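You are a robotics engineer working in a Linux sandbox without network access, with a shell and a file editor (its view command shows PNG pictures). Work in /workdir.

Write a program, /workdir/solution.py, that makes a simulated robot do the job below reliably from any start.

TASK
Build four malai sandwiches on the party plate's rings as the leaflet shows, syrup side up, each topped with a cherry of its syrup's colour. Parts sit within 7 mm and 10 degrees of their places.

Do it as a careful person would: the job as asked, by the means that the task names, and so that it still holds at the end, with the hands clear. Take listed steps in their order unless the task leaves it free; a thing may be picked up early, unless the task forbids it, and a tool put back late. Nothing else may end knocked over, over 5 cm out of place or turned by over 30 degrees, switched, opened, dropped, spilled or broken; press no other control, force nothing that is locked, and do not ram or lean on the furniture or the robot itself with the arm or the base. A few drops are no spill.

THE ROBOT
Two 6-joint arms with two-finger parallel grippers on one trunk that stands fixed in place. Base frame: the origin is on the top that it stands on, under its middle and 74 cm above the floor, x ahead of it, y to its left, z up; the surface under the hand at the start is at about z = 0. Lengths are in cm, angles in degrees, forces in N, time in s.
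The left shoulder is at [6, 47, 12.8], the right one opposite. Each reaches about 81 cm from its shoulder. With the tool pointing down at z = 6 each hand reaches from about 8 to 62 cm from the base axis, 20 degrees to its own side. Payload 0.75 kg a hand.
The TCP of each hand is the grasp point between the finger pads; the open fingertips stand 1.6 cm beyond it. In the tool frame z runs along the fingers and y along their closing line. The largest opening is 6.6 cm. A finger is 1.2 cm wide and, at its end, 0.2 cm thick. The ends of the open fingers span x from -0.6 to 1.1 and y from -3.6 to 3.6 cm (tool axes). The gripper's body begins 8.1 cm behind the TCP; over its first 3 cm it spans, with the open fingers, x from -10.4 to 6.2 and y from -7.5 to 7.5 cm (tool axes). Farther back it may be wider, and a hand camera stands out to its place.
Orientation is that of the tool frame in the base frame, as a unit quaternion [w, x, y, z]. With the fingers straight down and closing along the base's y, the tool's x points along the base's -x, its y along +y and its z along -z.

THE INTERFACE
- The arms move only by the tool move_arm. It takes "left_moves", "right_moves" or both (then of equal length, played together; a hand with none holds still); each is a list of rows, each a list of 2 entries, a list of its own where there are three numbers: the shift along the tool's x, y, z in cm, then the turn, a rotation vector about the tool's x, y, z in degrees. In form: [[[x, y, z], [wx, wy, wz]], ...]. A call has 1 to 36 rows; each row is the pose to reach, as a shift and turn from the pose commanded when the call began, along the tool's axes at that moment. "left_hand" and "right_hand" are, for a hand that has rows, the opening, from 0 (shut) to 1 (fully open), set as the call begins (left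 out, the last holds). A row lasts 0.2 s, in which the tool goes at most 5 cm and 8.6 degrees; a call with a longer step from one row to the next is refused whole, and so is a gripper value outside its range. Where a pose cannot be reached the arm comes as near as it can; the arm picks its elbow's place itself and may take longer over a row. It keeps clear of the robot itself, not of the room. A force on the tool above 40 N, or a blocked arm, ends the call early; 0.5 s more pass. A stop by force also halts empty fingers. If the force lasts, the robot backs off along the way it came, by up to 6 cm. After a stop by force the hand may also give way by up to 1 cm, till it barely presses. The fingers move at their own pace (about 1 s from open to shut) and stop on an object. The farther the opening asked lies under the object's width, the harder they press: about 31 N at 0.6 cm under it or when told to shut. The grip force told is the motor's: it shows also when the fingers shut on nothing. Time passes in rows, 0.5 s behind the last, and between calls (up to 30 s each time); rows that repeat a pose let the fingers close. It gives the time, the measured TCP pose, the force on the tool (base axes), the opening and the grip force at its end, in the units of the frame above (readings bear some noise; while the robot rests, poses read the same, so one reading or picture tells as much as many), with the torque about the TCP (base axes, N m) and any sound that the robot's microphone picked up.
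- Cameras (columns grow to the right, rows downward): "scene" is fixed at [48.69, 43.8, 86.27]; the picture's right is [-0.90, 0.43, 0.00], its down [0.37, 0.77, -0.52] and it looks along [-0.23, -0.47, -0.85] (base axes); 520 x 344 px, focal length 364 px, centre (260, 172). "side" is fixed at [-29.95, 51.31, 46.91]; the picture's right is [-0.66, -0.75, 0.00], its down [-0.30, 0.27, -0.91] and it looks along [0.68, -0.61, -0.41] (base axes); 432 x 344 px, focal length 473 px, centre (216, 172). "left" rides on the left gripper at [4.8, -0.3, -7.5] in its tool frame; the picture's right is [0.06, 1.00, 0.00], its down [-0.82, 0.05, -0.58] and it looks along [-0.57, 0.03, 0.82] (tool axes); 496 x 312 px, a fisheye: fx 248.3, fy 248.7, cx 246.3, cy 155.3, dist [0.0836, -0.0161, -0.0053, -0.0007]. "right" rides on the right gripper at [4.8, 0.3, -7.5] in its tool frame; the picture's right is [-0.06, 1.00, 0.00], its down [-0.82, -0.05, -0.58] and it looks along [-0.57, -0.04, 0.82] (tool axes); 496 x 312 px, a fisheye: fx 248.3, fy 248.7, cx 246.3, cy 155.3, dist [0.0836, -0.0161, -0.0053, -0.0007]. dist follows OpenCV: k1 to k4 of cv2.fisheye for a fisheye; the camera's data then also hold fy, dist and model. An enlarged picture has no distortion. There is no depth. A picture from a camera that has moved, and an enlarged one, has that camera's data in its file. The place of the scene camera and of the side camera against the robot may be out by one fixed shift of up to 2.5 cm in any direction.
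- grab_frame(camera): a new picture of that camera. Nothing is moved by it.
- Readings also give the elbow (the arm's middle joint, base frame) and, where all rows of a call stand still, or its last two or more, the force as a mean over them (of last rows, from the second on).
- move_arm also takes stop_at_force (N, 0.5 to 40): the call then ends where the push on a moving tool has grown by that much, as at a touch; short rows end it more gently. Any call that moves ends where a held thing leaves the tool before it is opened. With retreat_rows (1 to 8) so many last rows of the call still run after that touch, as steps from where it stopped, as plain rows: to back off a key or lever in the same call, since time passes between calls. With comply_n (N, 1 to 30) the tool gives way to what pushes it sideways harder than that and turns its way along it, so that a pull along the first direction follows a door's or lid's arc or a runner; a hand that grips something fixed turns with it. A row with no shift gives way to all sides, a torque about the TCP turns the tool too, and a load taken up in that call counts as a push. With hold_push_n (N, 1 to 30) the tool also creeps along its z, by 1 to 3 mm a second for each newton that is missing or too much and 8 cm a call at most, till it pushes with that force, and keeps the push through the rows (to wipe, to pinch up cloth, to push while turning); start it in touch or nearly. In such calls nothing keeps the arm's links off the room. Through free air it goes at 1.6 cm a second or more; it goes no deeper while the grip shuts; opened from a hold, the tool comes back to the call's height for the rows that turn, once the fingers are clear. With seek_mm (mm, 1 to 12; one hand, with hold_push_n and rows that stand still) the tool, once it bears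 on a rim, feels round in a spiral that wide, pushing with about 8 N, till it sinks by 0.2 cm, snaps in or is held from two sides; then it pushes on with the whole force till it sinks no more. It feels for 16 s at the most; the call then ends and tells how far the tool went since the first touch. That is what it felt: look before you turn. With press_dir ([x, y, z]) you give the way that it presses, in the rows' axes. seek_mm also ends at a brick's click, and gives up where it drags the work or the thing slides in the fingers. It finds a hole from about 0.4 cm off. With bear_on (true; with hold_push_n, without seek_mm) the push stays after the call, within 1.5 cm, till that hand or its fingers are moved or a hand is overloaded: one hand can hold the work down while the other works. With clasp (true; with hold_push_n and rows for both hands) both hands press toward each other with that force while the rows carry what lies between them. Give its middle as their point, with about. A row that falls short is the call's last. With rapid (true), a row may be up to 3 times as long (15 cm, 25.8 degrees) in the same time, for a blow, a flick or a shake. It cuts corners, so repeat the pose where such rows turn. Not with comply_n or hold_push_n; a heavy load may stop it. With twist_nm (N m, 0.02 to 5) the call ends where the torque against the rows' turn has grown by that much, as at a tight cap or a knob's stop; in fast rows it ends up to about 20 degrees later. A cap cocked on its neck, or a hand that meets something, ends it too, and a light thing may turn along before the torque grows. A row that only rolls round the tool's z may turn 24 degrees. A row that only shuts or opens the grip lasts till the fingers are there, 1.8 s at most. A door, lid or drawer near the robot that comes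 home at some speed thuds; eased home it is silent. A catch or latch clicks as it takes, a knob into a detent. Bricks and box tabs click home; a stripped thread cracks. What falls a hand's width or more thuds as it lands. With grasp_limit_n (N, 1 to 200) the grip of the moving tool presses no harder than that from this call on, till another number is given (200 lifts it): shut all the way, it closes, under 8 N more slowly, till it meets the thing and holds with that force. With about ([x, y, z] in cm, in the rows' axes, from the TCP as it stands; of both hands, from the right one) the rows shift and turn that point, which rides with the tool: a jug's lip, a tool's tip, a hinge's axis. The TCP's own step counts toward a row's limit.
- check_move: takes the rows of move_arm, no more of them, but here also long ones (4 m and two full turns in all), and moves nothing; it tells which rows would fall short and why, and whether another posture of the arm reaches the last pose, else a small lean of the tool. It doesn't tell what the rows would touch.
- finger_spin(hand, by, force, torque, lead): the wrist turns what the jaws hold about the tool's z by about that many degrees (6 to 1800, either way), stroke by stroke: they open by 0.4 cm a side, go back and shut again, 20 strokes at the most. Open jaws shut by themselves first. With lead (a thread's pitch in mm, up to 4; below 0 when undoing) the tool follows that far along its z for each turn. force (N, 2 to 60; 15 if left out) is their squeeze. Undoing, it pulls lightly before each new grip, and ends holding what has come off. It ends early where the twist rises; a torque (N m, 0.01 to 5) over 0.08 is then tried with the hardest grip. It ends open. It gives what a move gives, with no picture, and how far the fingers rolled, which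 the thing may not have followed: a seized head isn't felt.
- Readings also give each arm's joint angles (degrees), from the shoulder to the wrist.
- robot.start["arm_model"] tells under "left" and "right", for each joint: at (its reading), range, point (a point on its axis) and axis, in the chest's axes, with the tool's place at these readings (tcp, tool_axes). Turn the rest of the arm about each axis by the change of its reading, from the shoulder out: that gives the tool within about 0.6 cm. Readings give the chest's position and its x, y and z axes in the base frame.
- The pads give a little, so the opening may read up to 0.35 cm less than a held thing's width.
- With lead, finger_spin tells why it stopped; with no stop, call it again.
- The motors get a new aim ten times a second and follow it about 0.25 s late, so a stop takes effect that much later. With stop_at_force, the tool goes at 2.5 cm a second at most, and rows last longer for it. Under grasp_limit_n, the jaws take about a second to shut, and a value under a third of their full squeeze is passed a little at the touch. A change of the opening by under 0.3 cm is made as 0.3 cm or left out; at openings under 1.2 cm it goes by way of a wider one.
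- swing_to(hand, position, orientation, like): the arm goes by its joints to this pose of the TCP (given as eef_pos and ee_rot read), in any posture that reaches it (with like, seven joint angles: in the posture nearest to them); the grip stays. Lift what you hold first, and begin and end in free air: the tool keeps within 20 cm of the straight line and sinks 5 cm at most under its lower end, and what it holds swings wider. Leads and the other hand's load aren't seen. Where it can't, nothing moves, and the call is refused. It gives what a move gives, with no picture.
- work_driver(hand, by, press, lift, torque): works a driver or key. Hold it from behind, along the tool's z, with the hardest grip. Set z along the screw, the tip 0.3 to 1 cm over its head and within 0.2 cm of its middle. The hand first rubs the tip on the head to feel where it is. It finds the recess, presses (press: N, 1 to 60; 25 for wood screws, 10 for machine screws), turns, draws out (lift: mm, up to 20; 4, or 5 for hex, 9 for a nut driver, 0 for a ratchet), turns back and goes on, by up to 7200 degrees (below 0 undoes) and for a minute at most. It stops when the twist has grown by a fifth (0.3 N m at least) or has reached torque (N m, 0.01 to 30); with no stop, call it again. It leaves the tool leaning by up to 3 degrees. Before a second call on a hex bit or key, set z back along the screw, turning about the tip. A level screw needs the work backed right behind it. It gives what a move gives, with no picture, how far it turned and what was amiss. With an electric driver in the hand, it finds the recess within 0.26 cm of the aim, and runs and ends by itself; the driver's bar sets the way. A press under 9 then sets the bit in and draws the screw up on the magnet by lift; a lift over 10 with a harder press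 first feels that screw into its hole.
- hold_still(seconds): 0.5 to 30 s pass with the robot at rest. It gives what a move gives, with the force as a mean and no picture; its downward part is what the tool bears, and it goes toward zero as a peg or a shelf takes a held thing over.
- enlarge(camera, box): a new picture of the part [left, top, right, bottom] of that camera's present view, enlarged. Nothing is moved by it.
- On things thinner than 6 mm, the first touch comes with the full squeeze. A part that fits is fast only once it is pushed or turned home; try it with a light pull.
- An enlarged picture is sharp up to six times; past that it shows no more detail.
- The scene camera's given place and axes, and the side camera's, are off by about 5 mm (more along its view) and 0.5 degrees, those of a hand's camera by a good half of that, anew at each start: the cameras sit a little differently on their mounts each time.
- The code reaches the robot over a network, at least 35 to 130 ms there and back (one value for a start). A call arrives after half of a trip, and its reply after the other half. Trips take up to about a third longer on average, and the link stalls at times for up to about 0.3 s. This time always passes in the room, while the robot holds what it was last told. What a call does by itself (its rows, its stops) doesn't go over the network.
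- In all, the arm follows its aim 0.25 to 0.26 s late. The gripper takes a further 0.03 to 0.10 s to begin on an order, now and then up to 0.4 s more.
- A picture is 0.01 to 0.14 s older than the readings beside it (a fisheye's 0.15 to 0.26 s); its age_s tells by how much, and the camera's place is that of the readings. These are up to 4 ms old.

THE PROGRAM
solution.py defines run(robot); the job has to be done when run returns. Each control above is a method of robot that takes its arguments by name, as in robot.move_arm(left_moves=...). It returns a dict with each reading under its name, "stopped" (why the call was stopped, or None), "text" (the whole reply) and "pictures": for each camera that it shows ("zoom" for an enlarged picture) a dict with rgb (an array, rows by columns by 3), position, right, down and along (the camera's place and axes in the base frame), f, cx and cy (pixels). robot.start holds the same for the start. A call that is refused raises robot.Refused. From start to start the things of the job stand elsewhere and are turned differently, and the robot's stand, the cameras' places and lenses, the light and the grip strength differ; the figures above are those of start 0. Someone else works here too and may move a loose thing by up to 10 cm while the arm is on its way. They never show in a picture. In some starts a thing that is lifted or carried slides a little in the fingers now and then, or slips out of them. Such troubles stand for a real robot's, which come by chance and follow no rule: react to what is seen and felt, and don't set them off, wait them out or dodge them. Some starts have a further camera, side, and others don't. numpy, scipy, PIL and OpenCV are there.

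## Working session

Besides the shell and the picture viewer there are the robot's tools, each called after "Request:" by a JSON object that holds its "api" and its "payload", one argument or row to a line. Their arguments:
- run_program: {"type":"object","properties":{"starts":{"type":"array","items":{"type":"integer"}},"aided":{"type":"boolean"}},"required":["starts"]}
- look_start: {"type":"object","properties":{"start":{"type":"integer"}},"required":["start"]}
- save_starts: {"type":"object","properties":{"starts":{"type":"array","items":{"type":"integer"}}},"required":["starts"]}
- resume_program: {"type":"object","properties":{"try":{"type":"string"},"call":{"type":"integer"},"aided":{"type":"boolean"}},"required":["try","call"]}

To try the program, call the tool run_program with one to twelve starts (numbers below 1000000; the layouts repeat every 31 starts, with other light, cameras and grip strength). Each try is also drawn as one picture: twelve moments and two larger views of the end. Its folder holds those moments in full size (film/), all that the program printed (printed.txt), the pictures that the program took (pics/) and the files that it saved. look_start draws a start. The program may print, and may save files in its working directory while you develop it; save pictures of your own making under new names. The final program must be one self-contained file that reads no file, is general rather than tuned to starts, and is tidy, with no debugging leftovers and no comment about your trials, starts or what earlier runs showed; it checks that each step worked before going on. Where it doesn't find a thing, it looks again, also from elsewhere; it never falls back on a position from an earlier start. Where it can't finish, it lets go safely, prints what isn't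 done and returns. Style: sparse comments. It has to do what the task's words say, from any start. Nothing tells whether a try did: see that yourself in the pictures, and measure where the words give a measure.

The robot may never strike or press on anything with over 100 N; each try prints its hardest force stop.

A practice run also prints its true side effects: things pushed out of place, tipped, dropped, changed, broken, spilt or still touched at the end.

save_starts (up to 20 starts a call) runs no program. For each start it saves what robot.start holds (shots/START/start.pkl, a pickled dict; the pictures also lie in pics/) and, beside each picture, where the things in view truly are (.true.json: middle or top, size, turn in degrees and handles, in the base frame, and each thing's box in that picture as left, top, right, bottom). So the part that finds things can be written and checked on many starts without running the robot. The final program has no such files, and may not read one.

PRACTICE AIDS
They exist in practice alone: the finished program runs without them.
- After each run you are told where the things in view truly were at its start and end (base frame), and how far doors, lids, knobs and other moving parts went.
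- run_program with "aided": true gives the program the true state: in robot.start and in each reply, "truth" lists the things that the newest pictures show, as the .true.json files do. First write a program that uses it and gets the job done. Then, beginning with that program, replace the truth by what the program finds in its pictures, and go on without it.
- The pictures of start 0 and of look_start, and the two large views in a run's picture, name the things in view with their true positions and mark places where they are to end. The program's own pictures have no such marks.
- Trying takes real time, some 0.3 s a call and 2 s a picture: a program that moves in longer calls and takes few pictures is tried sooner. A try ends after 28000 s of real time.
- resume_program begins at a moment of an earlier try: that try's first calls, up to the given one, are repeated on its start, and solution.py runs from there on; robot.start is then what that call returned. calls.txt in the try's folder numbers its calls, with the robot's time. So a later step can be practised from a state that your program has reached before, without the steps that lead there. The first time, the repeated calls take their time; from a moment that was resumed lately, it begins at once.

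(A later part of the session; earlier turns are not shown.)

View /workdir/dev/m.png

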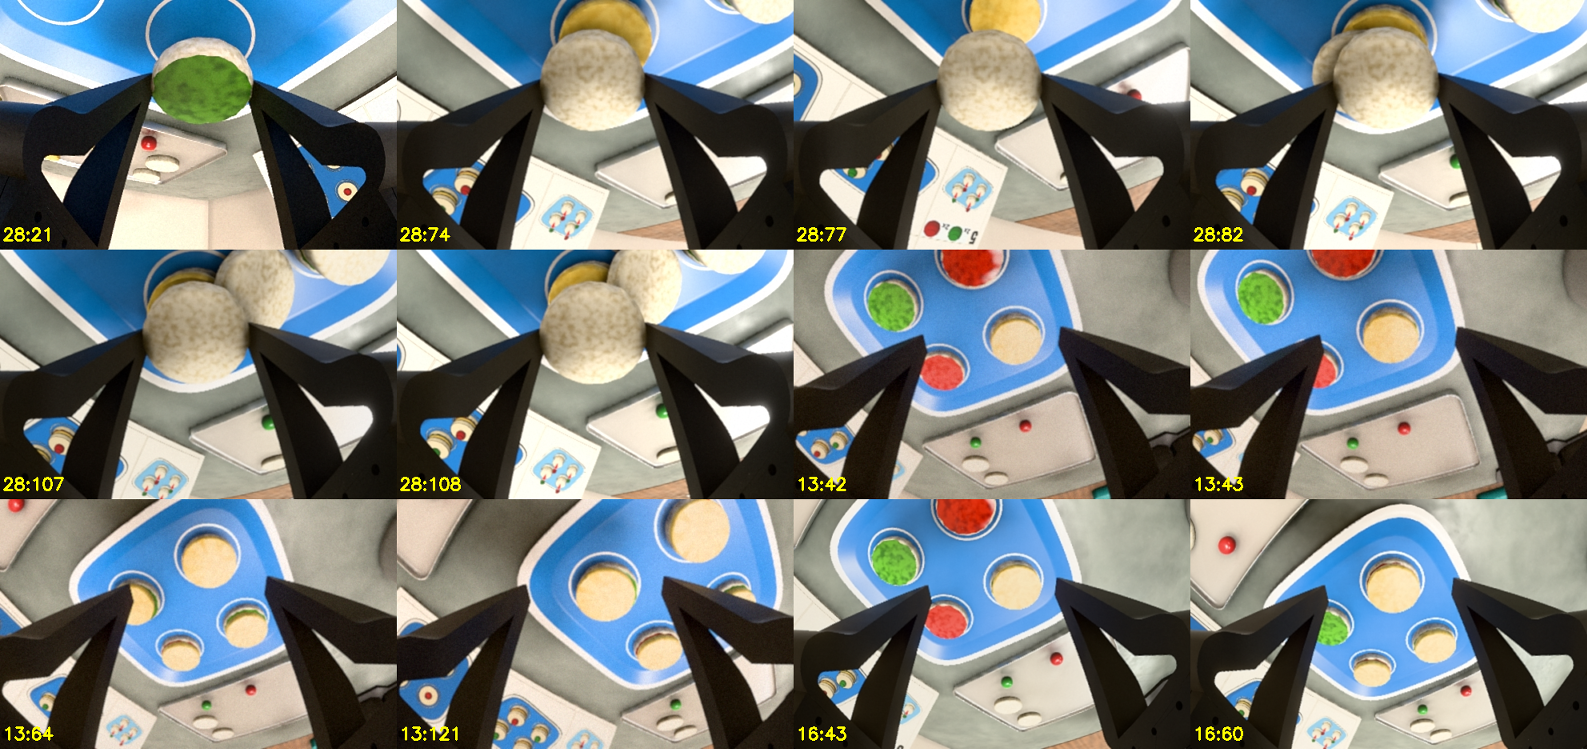

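```bash
cd /workdir && ls && wc -l src/* && cat dev/build.sh && cat src/a_base.py src/b_view.py
```

```text
dev
pics
runs
shots
solution.py
src
start0
   68 src/a_base.py
  170 src/b_view.py
  142 src/c_parts.py
  225 src/d_arm.py
  415 src/e_job.py
   49 src/z_dev.txt
 1069 total
#!/bin/bash
cd /workdir
if [ "$1" = final ]; then cat src/*.py | grep -v '#D$' > solution.py; else cat src/*.py src/z_dev.txt $1 > solution.py; fi
python -c "import ast;ast.parse(open('solution.py').read())" && wc -l solution.py
"""Builds four malai sandwiches on the party plate, guided by the hand cameras."""
from contextlib import suppress

import cv2
import numpy as np
from scipy.spatial.transform import Rotation

UP = np.array([0.0, 0.0, 1.0])

# Parts, in cm: radius, height, and the (radius, height) profile of the outline that is fitted.
RADIUS = {"red": 2.7, "green": 2.7, "cheese": 2.5, "bread": 2.7, "red cherry": 1.0, "green cherry": 1.0}
HEIGHT = {"red": 1.2, "green": 1.2, "cheese": 0.9, "bread": 1.2, "red cherry": 1.6, "green cherry": 1.6}
PALE = {"cheese", "bread"}
SYRUP = [(2.55, 1.0), (2.48, 1.2)]
CHERRY = [(0.965 * np.cos(a), 0.7 + 0.965 * np.sin(a)) for a in np.linspace(-0.7, 1.2, 12)]
PROFILE = {"red": SYRUP, "green": SYRUP, "red cherry": CHERRY, "green cherry": CHERRY,
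           "cheese": [(2.38, 0.0), (2.48, 0.15), (2.48, 0.75), (2.38, 0.9)],
           "bread": [(2.5, 0.0), (2.7, 0.3), (2.7, 0.9), (2.5, 1.2)]}

# The plate in its own frame; x points away from the robot.
RINGS = np.array([[4.7, 4.7], [4.7, -4.7], [-4.7, 4.7], [-4.7, -4.7]])
RING_RADIUS, PLATE_FLOOR = 3.25, 0.5
BLUE_HALF, PLATE_HALF, RIM_HEIGHT = 10.88, 11.8, 1.62

# The leaflet's steps, for the rings far left, far right, near left and near right.
LAYERS = [["red", "green", "green", "red"], ["cheese"] * 4, ["bread"] * 4,
          ["red cherry", "green cherry", "green cherry", "red cherry"]]
LEVELS = PLATE_FLOOR + np.cumsum([0] + [HEIGHT[layer[0]] - 0.03 for layer in LAYERS])

# The end of a finger in the tool frame.
TIP_Z, TIP_X, FULL_OPEN = 1.6, (-0.11, 0.92), 6.6
GRIP_FORCE = 3.0


def rotm(v):
    return Rotation.from_rotvec(v).as_matrix()


def rotv(R):
    return Rotation.from_matrix(R).as_rotvec()


def from_quat(q):
    return Rotation.from_quat([q[1], q[2], q[3], q[0]]).as_matrix()


def from_axes(x, y, z):
    return Rotation.from_matrix(np.array([x, y, z], float).T).as_matrix()


def unit(v):
    return v / (np.linalg.norm(v, axis=-1, keepdims=True) + 1e-12)


def dist(a, b):
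    return float(np.hypot(a[0] - b[0], a[1] - b[1]))


def wrap(a, period=2 * np.pi):
    return (a + period / 2) % period - period / 2


def squircle(half, angle):
    c, s = np.cos(angle), np.sin(angle)
    r = half / (np.abs(c) ** 5 + np.abs(s) ** 5) ** 0.2
    return np.stack([r * c, r * s], -1)


class View:
    """A picture with its camera's place (pos) and axes (the columns of R)."""

    def __init__(self, pic):
        self.rgb = np.asarray(pic["rgb"], np.float32)
        self.pos = np.array(pic["position"], float)
        self.R = from_axes(pic["right"], pic["down"], pic["along"])
        self.f = np.array([pic["f"], pic.get("fy", pic["f"])])
        self.c = np.array([pic["cx"], pic["cy"]])
        self.k = pic.get("dist")
        self.free = np.ones(self.rgb.shape[:2], np.float32)

    def project(self, X):
        C = (X - self.pos) @ self.R
        r = np.hypot(C[..., 0], C[..., 1]) + 1e-9
        t = np.arctan2(r, C[..., 2])
        if self.k is None:
            scale = np.tan(np.minimum(t, 1.4))
        else:
            scale = t * np.polyval([*self.k[::-1], 1.0], np.minimum(t * t, 1.7))
        return C[..., :2] * (scale / r)[..., None] * self.f + self.c

    def sample(self, X):
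        """Colours at a two-dimensional array of points, and which of them are in sight."""
        uv = self.project(X).astype(np.float32)
        rgb = cv2.remap(self.rgb, uv, None, cv2.INTER_LINEAR, borderMode=cv2.BORDER_REPLICATE)
        return rgb, cv2.remap(self.free, uv, None, cv2.INTER_LINEAR) > 0.99

    def plan(self, centre, half, z, step):
        """The level plane at height z as seen from above: its points, their colours, and which are in sight."""
        g = np.arange(-half, half + 1e-6, step)
        X = np.stack(np.meshgrid(centre[0] + g, centre[1] + g, [z], indexing="ij"), -1)[:, :, 0]
        rgb, seen = self.sample(X)
        ray = X - self.pos
        return X, rgb, seen & (-ray[..., 2] > 0.42 * np.linalg.norm(ray, axis=-1))

    def hide(self, outline):
        cv2.fillPoly(self.free, [np.round(outline).astype(np.int32)], 0)
        cv2.polylines(self.free, [np.round(outline).astype(np.int32)], True, 0, 7)

    def hide_fingers(self, p, R, width):
        for side in (-1, 1):
            edge = np.array([[-1.7, 0, -6], [TIP_X[0], 0, TIP_Z], [TIP_X[1], 0, TIP_Z], [1.6, 3.6, -2.8], [2.4, 9, -5]])
            edge[:, 1] = side * (edge[:, 1] + width / 2)
            edge = np.vstack([np.linspace(a, b, 8) for a, b in zip(edge, edge[1:])])
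            uv = self.project(p + edge @ R.T)
            far = self.c[0] + side * 1000
            self.hide(np.vstack([uv, [[far, uv[-1, 1]], [far, 1000], [uv[0, 0], 1000]]]))


def find_edges(view, X, along, outward, reach, score):
    """Searches across a model outline. Gives the normals of its sight planes, the edge points and their strength."""
    N = unit(np.cross(along, X - view.pos))
    N *= np.sign((N * outward).sum(1))[:, None]
    pixel = np.linalg.norm(X - view.pos, axis=1) / view.f[0]
    steps = np.arange(-2 * reach - 16, 2 * reach + 17) / 2
    rgb, seen = view.sample(X[:, None] + N[:, None] * (pixel[:, None] * steps)[..., None])
    s = score(cv2.GaussianBlur(rgb, (9, 1), 1.5), pixel)
    s = np.where(cv2.erode(seen.astype(np.uint8), np.ones((1, 9), np.uint8)) > 0, s, 0)[:, 15:-15]
    best = s[:, 1:-1].argmax(1) + 1
    a, b, c = (s[np.arange(len(X)), best + i] for i in (-1, 0, 1))
    offset = steps[15 + best] + 0.25 * (a - c) / np.minimum(a - 2 * b + c, -1e-6)
    strength = np.where((a > 0) & (c > 0) & (b >= a) & (b >= c), b, 0)
    return N, X + N * (pixel * np.clip(offset, -reach, reach))[:, None], strength


def rigid_step(view, X, N, found, weight, centre, prior, scale):
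    """Robust shift and turn about centre that bring X onto the found edges; also misses in pixels and information."""
    gain = view.f[0] / np.linalg.norm(X - view.pos, axis=1)
    A = np.c_[N, np.cross(X - centre, N)][:, :len(prior[0])] * gain[:, None]
    b = ((found - X) * N).sum(1) * gain
    aim, stiff = prior[0], 1 / np.square(prior[1])
    x = np.zeros(len(aim))
    for s in scale * np.array([4, 2, 1.5, 1, 1]):
        w = weight / (1 + ((b - A @ x) / s) ** 2) ** 2
        info = (A.T * w) @ A
        x = np.linalg.solve(info + np.diag(stiff), (A.T * w) @ b + stiff * aim)
    return x, b - A @ x, info


def shifted(a, n):
    return np.roll(a, -n, axis=1)


def fall(a):
    return shifted(a, -2) - shifted(a, 2)


def blueness(rgb):
    return (rgb[..., 2] - rgb[..., 0]) / (rgb[..., 2] + rgb[..., 0] + 20)


def camera_shift(view):
    """How far a camera, given in the tool frame, sits off its stated place, judged by the open fingertips."""
    X, along, outward = [], [], []
    for side in (-1, 1):
        low, top = (np.array([x, side * (FULL_OPEN / 2 + 0.04), TIP_Z]) for x in TIP_X)
        for start, way, out in ((low, top - low, [0, -side, 0]), (low, [-0.2, 0, -1.2], [0, -side, 0]),
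                                (top, [0, side * 0.92, -0.8], [1, 0, 0])):
            X += [start + np.array(way) * u for u in np.linspace(0.15, 0.85, 12)]
            along += [way] * 12
            outward += [out] * 12
    X, along, outward = (np.array(a, float) for a in (X, along, outward))
    N = unit(np.cross(along, X - view.pos))
    N *= np.sign((N * outward).sum(1))[:, None]
    grid = np.mgrid[-1.2:1.21:0.08, -1.2:1.21:0.08, -0.9:0.91:0.3].reshape(3, -1).T[:, None]
    inner, outer = (np.log(view.sample(X[::3] + grid + N[::3] * d)[0].max(-1) + 20) for d in (-0.1, 0.1))
    t = grid[np.clip(outer - inner, -0.6, 0.6).sum(1).argmax(), 0]
    for reach in (4, 3, 2, 2):
        N, found, strength = find_edges(view, X + t, along, outward, reach, lambda rgb, _: -fall(rgb.sum(-1)))
        step, miss, _ = rigid_step(view, X + t, N, found, 1.0 * (strength > 20), t, (-t, np.ones(3)), 1.0)
        t = t + step
    return -t, np.mean((strength > 20) & (np.abs(miss) < 0.8))


def plate_outline():
    a, b = np.arange(48) * np.pi / 24, np.arange(160) * np.pi / 80
    radial = np.tile(np.c_[np.cos(a), np.sin(a), 0 * a], (4, 1))
    rings = np.repeat(np.c_[RINGS, [PLATE_FLOOR] * 4], len(a), 0) + RING_RADIUS * radial
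    rim = np.c_[squircle(BLUE_HALF, b), 0 * b + RIM_HEIGHT]
    along = np.vstack([np.cross(UP, radial), unit(np.roll(rim, -1, 0) - np.roll(rim, 1, 0))])
    return np.vstack([rings, rim]), along, np.arange(len(along)) < len(rings)


def fit_plate(view, centre, R, reaches):
    """Fits the rings and the rim. Gives the plate's centre, axes and their information, or None."""
    model, tangent, is_ring = plate_outline()

    def score(rgb, pixel):
        red, blue = rgb[..., 0], (blueness(rgb) > 0.13) & (rgb[..., 2] > 50)
        n = np.clip(np.round(0.3 / pixel + 3), 4, 15).astype(int)[:, None]
        i, j = np.arange(len(red))[:, None], np.arange(red.shape[1])
        a, b = np.maximum(j - n, 0), np.minimum(j + n, j[-1])
        line = (red - (red[i, a] + red[i, b]) / 2) * (blue[i, a] & blue[i, b] & (red > np.maximum(red[i, a], red[i, b]) + 8))
        rim = -fall(red) * (shifted(blue, -5) & ~shifted(blue, 5) & (shifted(red, 5) > 90))
        return np.where(is_ring[:, None], line, rim)

    start, turned = centre, np.zeros(3)
    for reach in reaches:
        X, along = centre + model @ R.T, tangent @ R.T
        N, found, strength = find_edges(view, X, along, np.cross(along, R[:, 2]), reach, score)
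        prior = (np.r_[start - centre, -turned], np.array([3, 3, 1, 0.05, 0.05, 0.3]) / max(1, reach / 4))
        x, miss, info = rigid_step(view, X, N, found, 1.0 * (strength > 12), centre, prior, max(0.8, reach / 4))
        centre, R, turned = centre + x[:3], rotm(x[3:]) @ R, turned + x[3:]
    good = (strength > 12) & (np.abs(miss) < 1)
    seen = view.sample(X[None])[1][0]
    if min(good[is_ring].sum(), good[~is_ring].sum()) < 18 or good.sum() < max(60, 0.4 * seen.sum()):
        return None
    if R[2, 2] < np.cos(0.2) or abs(centre[2]) > 3:
        return None
    return centre, R, info


def spot_plate(view):
    """Rough centre and axes of the plate, from its blue face."""
    X, rgb, seen = view.plan((30, 0), 50, 1.0, 0.5)
    face = np.where((blueness(rgb) > 0.13) & (rgb[..., 2] > 50), 1, -1).astype(np.float32) * seen
    g = np.mgrid[-14:14.1:0.5, -14:14.1:0.5]
    best = (0, None, None)
    for yaw in np.radians(np.arange(-45, 45, 5)):
        size = np.hypot(*g) / np.linalg.norm(squircle(1, np.arctan2(g[1], g[0]) - yaw), axis=-1)
        kernel = np.where(size < 7.5, 0.3, np.where(size < BLUE_HALF, 1, np.where(size < 13, -1, 0)))
        match = cv2.filter2D(face, -1, kernel.astype(np.float32), borderType=cv2.BORDER_CONSTANT)
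        match[cv2.blur(np.maximum(face, 0), (35, 35)) < 0.2] = 0
        i = np.unravel_index(match.argmax(), match.shape)
        if match[i] > best[0]:
            best = (match[i], X[i] - UP, rotm(UP * yaw))
    return best[1:] if best[0] > 300 else None
```

```bash
cd /workdir && cat src/c_parts.py src/d_arm.py
```

```text
def chroma(rgb):
    """Red against green, green against blue, and brightness, all as logarithms."""
    r, g, b = np.moveaxis(np.log(rgb + 10), -1, 0)
    return r - g, g - b, g


def edge_score(kind, rgb, top_edge):
    """How sharply, along rows that lead out of a part, its own colour gives way to another."""
    r, g, b = np.moveaxis(rgb, -1, 0)
    if kind.startswith("red"):
        return fall(np.maximum(r - g, 0) + np.minimum(b - g, 0) / 2)
    if kind.startswith("green"):
        return fall(np.maximum(g - np.maximum(r, b), -5) + np.maximum(g - b, 0) / 2)
    if kind == "cheese":
        return fall(np.maximum(np.minimum(r, g) - b, 0))
    # Bread is a little warmer than the trays and brighter on top, but paler than cheese and syrup.
    redness, yellowness, light = chroma(rgb)
    warm = np.clip(yellowness + np.minimum(redness, 0), -0.1, 0.35)
    vivid = np.maximum(0.68 * g - b - 3, 0) + np.maximum(0.68 * r - g - 3, 0)
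    return fall(280 * warm + 140 * top_edge * light - 2 * np.maximum(b - r, 0) - 12 * vivid)


def outline(view, kind, base, R):
    """Points of a part's silhouette, with the directions along and out of it."""
    a = np.arange(64) * np.pi / 32
    out = np.c_[np.cos(a), np.sin(a), 0 * a] @ R.T
    along = np.cross(R[:, 2], out)
    rims = np.array([base + r * out + h * R[:, 2] for r, h in PROFILE[kind]])
    N = unit(np.cross(along, rims.mean(0) - view.pos))
    N *= np.sign((N * out).sum(1))[:, None]
    return rims[(unit(rims - view.pos) * N).sum(-1).argmax(0), np.arange(len(a))], along, out


def fit_part(view, kind, base, R=np.eye(3), slack=(4, 4, 2), reach=0.7, stacked=False):
    """Fits a part's outline. Gives the middle of its underside and the share of the outline that agrees.

    A stacked part keeps its height, and its near side, where the layers below show, is left out.
    """
    start, pixels = base, view.f[0] / np.linalg.norm(base - view.pos)
    slack = np.array((2, 2, 0.02) if stacked else slack)
    for share in (1, 0.6, 0.3, 0.2, 0.1):
        span = max(2, int(reach * share * pixels + 0.5))
        X, along, out = outline(view, kind, base, R)
        top_edge = np.clip(0.5 + 4 * (unit(X - view.pos) * out).sum(1), 0, 1)
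        used = top_edge >= (0.6 if stacked and kind in PALE else 0)
        X, along, out, top_edge = X[used], along[used], out[used], top_edge[used, None]
        N, found, strength = find_edges(view, X, along, out, span, lambda rgb, _: edge_score(kind, rgb, top_edge))
        weight = np.clip(strength / (np.percentile(strength, 40) + 3), 0, 1) ** 2 * (strength > 3)
        x, miss, _ = rigid_step(view, X, N, found, weight, base, (start - base, slack), max(1.2, span / 3))
        base = base + x
    return base, np.mean((weight > 0.1) & (np.abs(miss) < np.clip(0.08 * pixels, 0.8, 1.8)))


def face_colour(view, base, radius, height):
    """Redness and yellowness of a part's top, glare left aside."""
    _, rgb, seen = view.plan(base, 0.6 * radius, base[2] + height, radius / 10)
    if seen.mean() < 0.5:
        return None
    redness, yellowness, light = chroma(rgb[seen])
    strong = np.abs(redness) + yellowness >= np.median(np.abs(redness) + yellowness)
    return np.median(redness[strong]), np.median(yellowness[strong]), np.exp(np.median(light))


def name_part(view, base, small):
    """The kind of a part by its colour. In bright light cheese is as pale as bread, and its size decides."""
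    colour = face_colour(view, base, 0.95 if small else 2.55, 1.0)
    if colour is None:
        return None
    redness, yellowness, light = colour
    if redness > 0.42 and yellowness < 0.75 * redness:
        return "red cherry" if small else "red"
    if redness < -0.17 and yellowness > 0.3:
        return "green cherry" if small else "green"
    if small or not -0.1 < redness < 0.36 or yellowness < 0.03 or light < 80:
        return None
    lead = (yellowness - np.interp(light, [150, 200, 240], [0.43, 0.32, 0.24])) / 0.05
    if abs(lead) < 2:
        fitted, agreement = fit_part(view, "cheese", base, slack=(4, 4, 4))
        lead += (agreement > 0.5) * np.clip(2 - 50 * (fitted[2] - 0.3) / view.pos[2], -1.5, 2)
    return "cheese" if lead > 0 else "bread"


def crowding(view, part, headings):
    """How much stands where the fingertips would come down, judged by sharp edges round the part."""
    X, _, out = outline(view, part.kind, part.base, np.eye(3))
    gaps = np.arange(0.42, 1.6, 0.06)
    Y = X[:, None] + out[:, None] * gaps[:, None]
    rgb, seen = view.sample(Y)
    image = cv2.GaussianBlur(view.rgb, (0, 0), 0.8) - cv2.GaussianBlur(view.rgb, (0, 0), 2.0)
    detail = np.abs(cv2.remap(image, view.project(Y).astype(np.float32), None, cv2.INTER_LINEAR)).max(-1)
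    edge = seen * detail / (rgb.max(-1) + 40)
    near = (np.clip((edge - 0.018) / 0.03, 0, 1) * np.interp(gaps, [0.4, 1.0, 1.6], [1, 0.6, 0.05])).max(1)
    near = near + np.roll(near, len(near) // 2)
    off = wrap(headings[:, None] + np.pi / 2 - np.arctan2(out[:, 1], out[:, 0]))
    weight = np.exp(-(off * (RADIUS[part.kind] + 0.6) / 0.9) ** 2)
    return weight @ near / weight.sum(1)


class Part:
    """A part that lies somewhere: base is the middle of its underside, doubt how far its height may be out."""

    def __init__(self, kind, base, doubt=0.2):
        self.kind, self.base, self.doubt = kind, base, doubt
        self.failures, self.tried = 0, []


def spot_parts(view, centre, half, z=1.3):
    """The parts in sight within a square: round patches whose outline has the right size."""
    step = 0.25
    X, rgb, seen = view.plan(centre, half, z, step)
    redness, yellowness, light = chroma(cv2.GaussianBlur(rgb, (0, 0), 0.8))
    warmth, light = np.maximum(redness, yellowness), np.where(seen, light, np.nan)
    ways = [np.array([np.cos(a), np.sin(a)]) for a in np.arange(12) * np.pi / 6]
    parts = []
    for radius, gap, shine, least in ((2.55, 0.85, 0.1, 0.02), (2.55, 0.5, 0.7, 0.01), (0.95, 0.85, 0.1, 0.15)):
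        padded, n = np.pad(warmth + shine * light, 16, constant_values=np.nan), len(warmth)
        inner, outer = ([padded[i:i + n, j:j + n] for i, j in (16 + np.round(w * r / step).astype(int) for w in ways)]
                        for r in (0.62 * radius, radius + gap))
        drop = np.sort(np.array(inner) - np.array(outer), axis=0)
        score = np.nan_to_num(drop[1] + 0.3 * drop[6]) * (drop[1] > least) * ~np.isnan(drop[8])
        score = cv2.GaussianBlur(score.astype(np.float32), (0, 0), 1.2)
        peaks = np.argwhere((score >= cv2.dilate(score, np.ones((11, 11)))) & (score > least))
        for i, j in sorted(peaks, key=lambda ij: -score[tuple(ij)])[:24]:
            base = X[i, j] - UP * 0.9
            if radius > 2 and any(dist(base, part.base) < 1 for part in parts):
                continue
            if not (kind := name_part(view, base, radius < 2)):
                continue
            base, agreement = fit_part(view, kind, base, slack=(4, 4, 4))
            if agreement > 0.4 and (better := name_part(view, base, radius < 2)) not in (None, kind):
                kind, (base, agreement) = better, fit_part(view, better, base, slack=(4, 4, 4))
            ray = base - view.pos
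            doubt = 0.1 + 0.002 * (ray @ ray) / radius
            if agreement < 0.6 or not -0.5 - doubt < base[2] < z + 1.2 + doubt:
                continue
            if doubt > 0.45 and base[2] < 0.5 + doubt:
                base = base + ray * (0.4 - base[2]) / ray[2]
            if not any(dist(base, p.base) < 2 and (radius > 2 or p.kind.split()[0] == kind.split()[0]) for p in parts):
                parts.append(Part(kind, base, doubt))
    return parts


class Blocked(Exception):
    """The arm did not get where it was sent."""


def tool_axes(heading, tilt):
    """Fingers down with a level closing line, leaning by tilt toward the heading."""
    return rotm(UP * heading) @ rotm([0, -tilt, 0]) @ np.diag([-1.0, 1.0, -1.0])


def attitude(R):
    """The heading and tilt of a tool's axes."""
    return np.arctan2(-R[0, 1], R[1, 1]), np.arcsin(-R[2, 0])


def skew(v):
    return np.cross(np.eye(3), v)


class Arm:
    """One arm with its camera. Poses are true ones: the joints' zero errors are learnt from views of the plate."""

    JOINTS = [0, 1, 3, 4, 5, 6]

    def __init__(self, robot, name):
        self.robot, self.name = robot, name
        start = robot.start
        model, chest = start["arm_model"][name], np.array(start["chest position"])
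        self.q0 = np.radians(model["at"])[self.JOINTS]
        self.limits = np.radians(model["range"])[self.JOINTS]
        self.points = np.array(model["point"])[self.JOINTS] + chest
        self.axes = unit(np.array(model["axis"])[self.JOINTS])
        self.p0, self.R0 = np.array(model["tcp"]) + chest, from_axes(*model["tool_axes"])
        self.shoulder = self.points[1]
        self.side = np.sign(self.shoulder[1])
        # Filter state: six joint offsets, a height offset, and the plate's x, y and yaw.
        self.state = np.zeros(10)
        self.cov = np.diag(np.r_[np.radians([1.2, 0.7, 0.7, 2.5, 1.5, 2.5]), 0.2, 50, 50, 1] ** 2)
        self.read(start)
        self.q_sent, self.in_step = self.q, False
        self.trim = np.zeros((2, 6))
        camera = View(start["pictures"][name])
        p, R, _ = self.fk(self.q)
        self.cam_pos, self.cam_R = (camera.pos - p) @ R, R.T @ camera.R
        self.cam_shifts = []

    def fk(self, q):
        R, t, axes, points = np.eye(3), np.zeros(3), [], []
        for axis, point, M in zip(self.axes, self.points, rotm(self.axes * (q - self.q0)[:, None])):
            axes.append(R @ axis)
            points.append(R @ point + t)
            t, R = t + R @ (point - M @ point), R @ M
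        p = R @ self.p0 + t
        return p, R @ self.R0, np.vstack([np.cross(axes, p - np.array(points)).T, np.array(axes).T])

    def ik(self, p, R, q):
        for _ in range(40):
            a, B, J = self.fk(q)
            miss = np.r_[p - a, rotv(R @ B.T)]
            if np.abs(miss).max() < 1e-4:
                break
            step = np.linalg.solve(J.T @ J + 1e-5 * np.eye(6), J.T @ miss)
            q = q + step * min(1, 0.3 / np.abs(step).max())
        return q

    def read(self, reply):
        self.width = reply[self.name + "_grip_width"]
        self.q = self.ik(np.array(reply[self.name + "_eef_pos"]), from_quat(reply[self.name + "_ee_rot"]),
                         np.radians(reply[self.name + "_joint angles"])[self.JOINTS])

    def pose(self):
        p, R, _ = self.fk(self.q + self.state[:6])
        return p + UP * self.state[6], R

    def joints_for(self, p, R, near):
        return self.ik(p - UP * self.state[6], R, near + self.state[:6]) - self.state[:6]

    def aim_camera(self, view):
        p, R = self.pose()
        shift = np.median(self.cam_shifts, 0) if self.cam_shifts else 0
        view.pos, view.R = p + R @ (self.cam_pos + shift), R @ self.cam_R

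    def look(self):
        view = View(self.robot.grab_frame(camera=self.name)["pictures"][self.name])
        if len(self.cam_shifts) < 5 and self.width > FULL_OPEN - 0.1:
            view.pos, view.R = self.cam_pos, self.cam_R
            shift, agreement = camera_shift(view)
            if agreement > 0.7:
                self.cam_shifts.append(shift)
        self.aim_camera(view)
        view.hide_fingers(*self.pose(), self.width)
        keep(self, view)  #D
        return view

    def learn(self, centre, axes, info):
        """Kalman update from a plate fit: the plate lies level on the table."""
        p, _, J = self.fk(self.q + self.state[:6])
        if self.cov[7, 7] > 100:
            self.state[7:] = *centre[:2], rotv(axes)[2]
            self.update(J[:2] @ np.eye(6, 10), -J[:2] @ self.state[:6], 0.4 ** 2 * np.eye(2), keep=True)
        lever = np.block([[np.eye(3), -skew(centre - p)], [np.zeros((3, 3)), np.eye(3)]])
        H = np.c_[lever @ J, np.eye(6)[:, 2], -np.eye(6)[:, [0, 1, 5]]]
        miss = np.r_[np.r_[self.state[7:9], 0] - centre, rotv(rotm(UP * self.state[9]) @ axes.T)]
        noise = np.linalg.inv(info + 1e-3 * np.eye(6)) + (lever * np.repeat([0.1, 0.004], 3) ** 2) @ lever.T
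        if miss @ np.linalg.solve(H @ self.cov @ H.T + noise, miss) > 25:
            self.cov[7:, 7:] += np.diag([25, 25, 0.1])
        self.update(H, miss, noise)

    def update(self, H, miss, noise, keep=False):
        gain = self.cov @ H.T @ np.linalg.inv(H @ self.cov @ H.T + noise)
        if not keep:
            self.state = self.state + gain @ miss
        self.cov = self.cov - gain @ H @ self.cov

    def bearing(self, p):
        return np.arctan2(p[1] - self.shoulder[1], p[0] - self.shoulder[0])

    def strain(self, p, heading, tilt):
        """How awkward poses are: stretched out, elbow swung past the base, or wrist twisted."""
        hand, upper, fore = (np.linalg.norm(a - b) for a, b in ((self.p0, self.points[4]), self.points[1:3], self.points[[2, 4]]))
        tool = np.array([np.sin(tilt) * np.cos(heading), np.sin(tilt) * np.sin(heading), -np.cos(tilt) + 0 * heading])
        x, y, z = (p[i] - self.shoulder[i] - hand * tool[i] for i in range(3))
        r, d = np.hypot(x, y), np.sqrt(x * x + y * y + z * z)
        bend = np.degrees(np.arccos(np.clip((d * d - upper ** 2 - fore ** 2) / (2 * upper * fore), -1, 1)))
        lift = np.arctan2(z, r) + np.arccos(np.clip((d * d + upper ** 2 - fore ** 2) / (2 * upper * d), -1, 1))
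        back = upper * np.cos(lift + 0.2) * y / r * self.side
        slope = lift - np.radians(bend)
        pitch = np.degrees(np.arccos(np.cos(slope) * (x * tool[0] + y * tool[1]) / r + np.sin(slope) * tool[2]))
        twist = np.degrees(np.abs(wrap(heading - np.arctan2(y, x))))
        cost = (twist / 70) ** 2 + sum(np.maximum(e, 0) ** 2 for e in ((38 - bend) / 10, (back - 8) / 2, (32 - pitch) / 8, (pitch - 108) / 6))
        return np.where((bend < 20) | (back > 13.5) | (pitch > 120) | (twist > 115), np.inf, cost)

    def dead_band(self, q):
        """How far each joint's command must lead it to move it down or up, against friction and weight."""
        r = dist(self.fk(q)[0], self.shoulder)
        band = np.radians([[-0.2, -0.35 - 0.043 * r, -0.9, -0.12, -0.3, -0.3], [0.2, 0.95 - 0.024 * r, 0.15, 0.12, 0.3, 0.3]])
        return np.sort(band + self.trim, axis=0)

    def row_to(self, q):
        (p0, R0, _), (p, R, _) = self.fk(self.q_sent), self.fk(q)
        return [((p - p0) @ R0).tolist(), np.degrees(rotv(R0.T @ R)).tolist()]

    def path(self, p, heading, tilt, pace):
        """Joint angles along an eased straight line that keeps its distance from the arm's own base."""
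        p0, R0 = self.pose()
        heading0, tilt0 = attitude(R0)
        heading0 = self.bearing(p0) + wrap(heading0 - self.bearing(p0))
        heading = self.bearing(p) + wrap(heading - self.bearing(p))
        rest = rotv(tool_axes(heading0, tilt0).T @ R0)
        turn = np.degrees(np.hypot(heading - heading0, tilt - tilt0))
        n = int(np.clip(np.ceil(max(np.linalg.norm(p - p0) / pace, turn / 3.5)), 3, 34))
        q, path = self.q, []
        for u in (1 - np.cos(np.linspace(0, np.pi, n + 1)[1:])) / 2:
            at = p0 + (p - p0) * u
            least = min(28, (1 - u) * dist(p0, self.shoulder) + u * dist(p, self.shoulder))
            at[:2] += unit((at - self.shoulder)[:2]) * max(0, least - dist(at, self.shoulder))
            R = tool_axes(heading0 + (heading - heading0) * u, tilt0 + (tilt - tilt0) * u) @ rotm(rest * (1 - u))
            q = self.joints_for(at, R, q)
            path.append(q)
        return path

    def can_reach(self, points, heading, tilt):
        path = self.path(points[0], heading, tilt, 5)[-1:]
        for p in points[1:]:
            path.append(self.joints_for(p, tool_axes(heading, tilt), path[-1]))
        reply = self.robot.check_move(**{self.name + "_moves": [self.row_to(q) for q in path]})
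        return not any("fall short" in key for key in reply)

    def follow(self, aims, opening):
        """Commands these joint angles in turn, in steps and calls as short as the robot wants them."""
        steps, last = [], self.q_sent
        for q in aims:
            (p0, R0, _), (p, R, _) = self.fk(last), self.fk(q)
            steps += list(np.linspace(last, q, 2 + int(max(np.linalg.norm(p - p0) / 4.5, np.linalg.norm(rotv(R0.T @ R)) / 0.135)))[1:])
            last = q
        for i in range(0, len(steps), 36):
            order = {self.name + "_moves": [self.row_to(q) for q in steps[i:i + 36]], "grasp_limit_n": GRIP_FORCE}
            if opening is not None:
                order[self.name + "_hand"] = min(1.0, opening / FULL_OPEN)
            try:
                reply = self.robot.move_arm(**order)
            except self.robot.Refused as refusal:
                raise Blocked(str(refusal)) from refusal
            self.read(reply)
            self.q_sent = steps[i:i + 36][-1]
            if reply["stopped"] or any("short" in key for key in reply):
                self.q_sent, self.in_step = self.q, False
                log("   !!", reply["text"][:420])  #D
                raise Blocked(reply["stopped"] or "out of reach")

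    def get_in_step(self):
        """Rows count from the commanded pose, which isn't told: this sets it to a known one. For free air only."""
        p, R, _ = self.fk(self.q_sent)
        x, y, z, w = Rotation.from_matrix(R).as_quat()
        like = np.insert(np.degrees(self.q), 2, 0).tolist()
        with suppress(self.robot.Refused):
            self.read(self.robot.swing_to(hand=self.name, position=p.tolist(), orientation=[w, x, y, z], like=like))
            self.in_step = True

    def go(self, p, heading, tilt, opening=None, pace=1.6, touch=False):
        """Moves to a pose and gives what is left of the way. With touch, something may stop the hand short."""
        for _ in range(3):
            start, last, lead, aims = self.q, self.q, self.q_sent - self.q, []
            for q in self.path(p, heading, tilt, pace):
                lead, last = np.clip(lead + 30 * (q - last), *self.dead_band(q)), q
                aims.append(q + lead)
            self.follow(aims + aims[-1:], opening)
            left = p - self.pose()[0]
            MOVES.append((self.name, start, last, lead, self.dead_band(last), self.trim.copy(), self.q, touch, self.width, np.array(aims), left))  #D
            if np.linalg.norm(left) > 0.4: log("   go", self.name, p, "left", left, "touch" * touch)  #D
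            if touch:
                return left
            driven = (np.abs(lead - self.dead_band(last)) < 0.001) & (np.abs(last - start) > 0.005)
            self.trim = np.clip(self.trim + 0.25 * driven * np.clip(last - self.q, -0.005, 0.005), -0.012, 0.012)
            if np.linalg.norm(left) < 0.7:
                return left
        raise Blocked("the hand does not arrive")

    def grip(self, opening):
        for _ in range(4):
            before = self.width
            self.follow([self.q_sent] * 2, opening)
            if abs(self.width - opening) < 0.25 or abs(self.width - before) < 0.06:
                break
```

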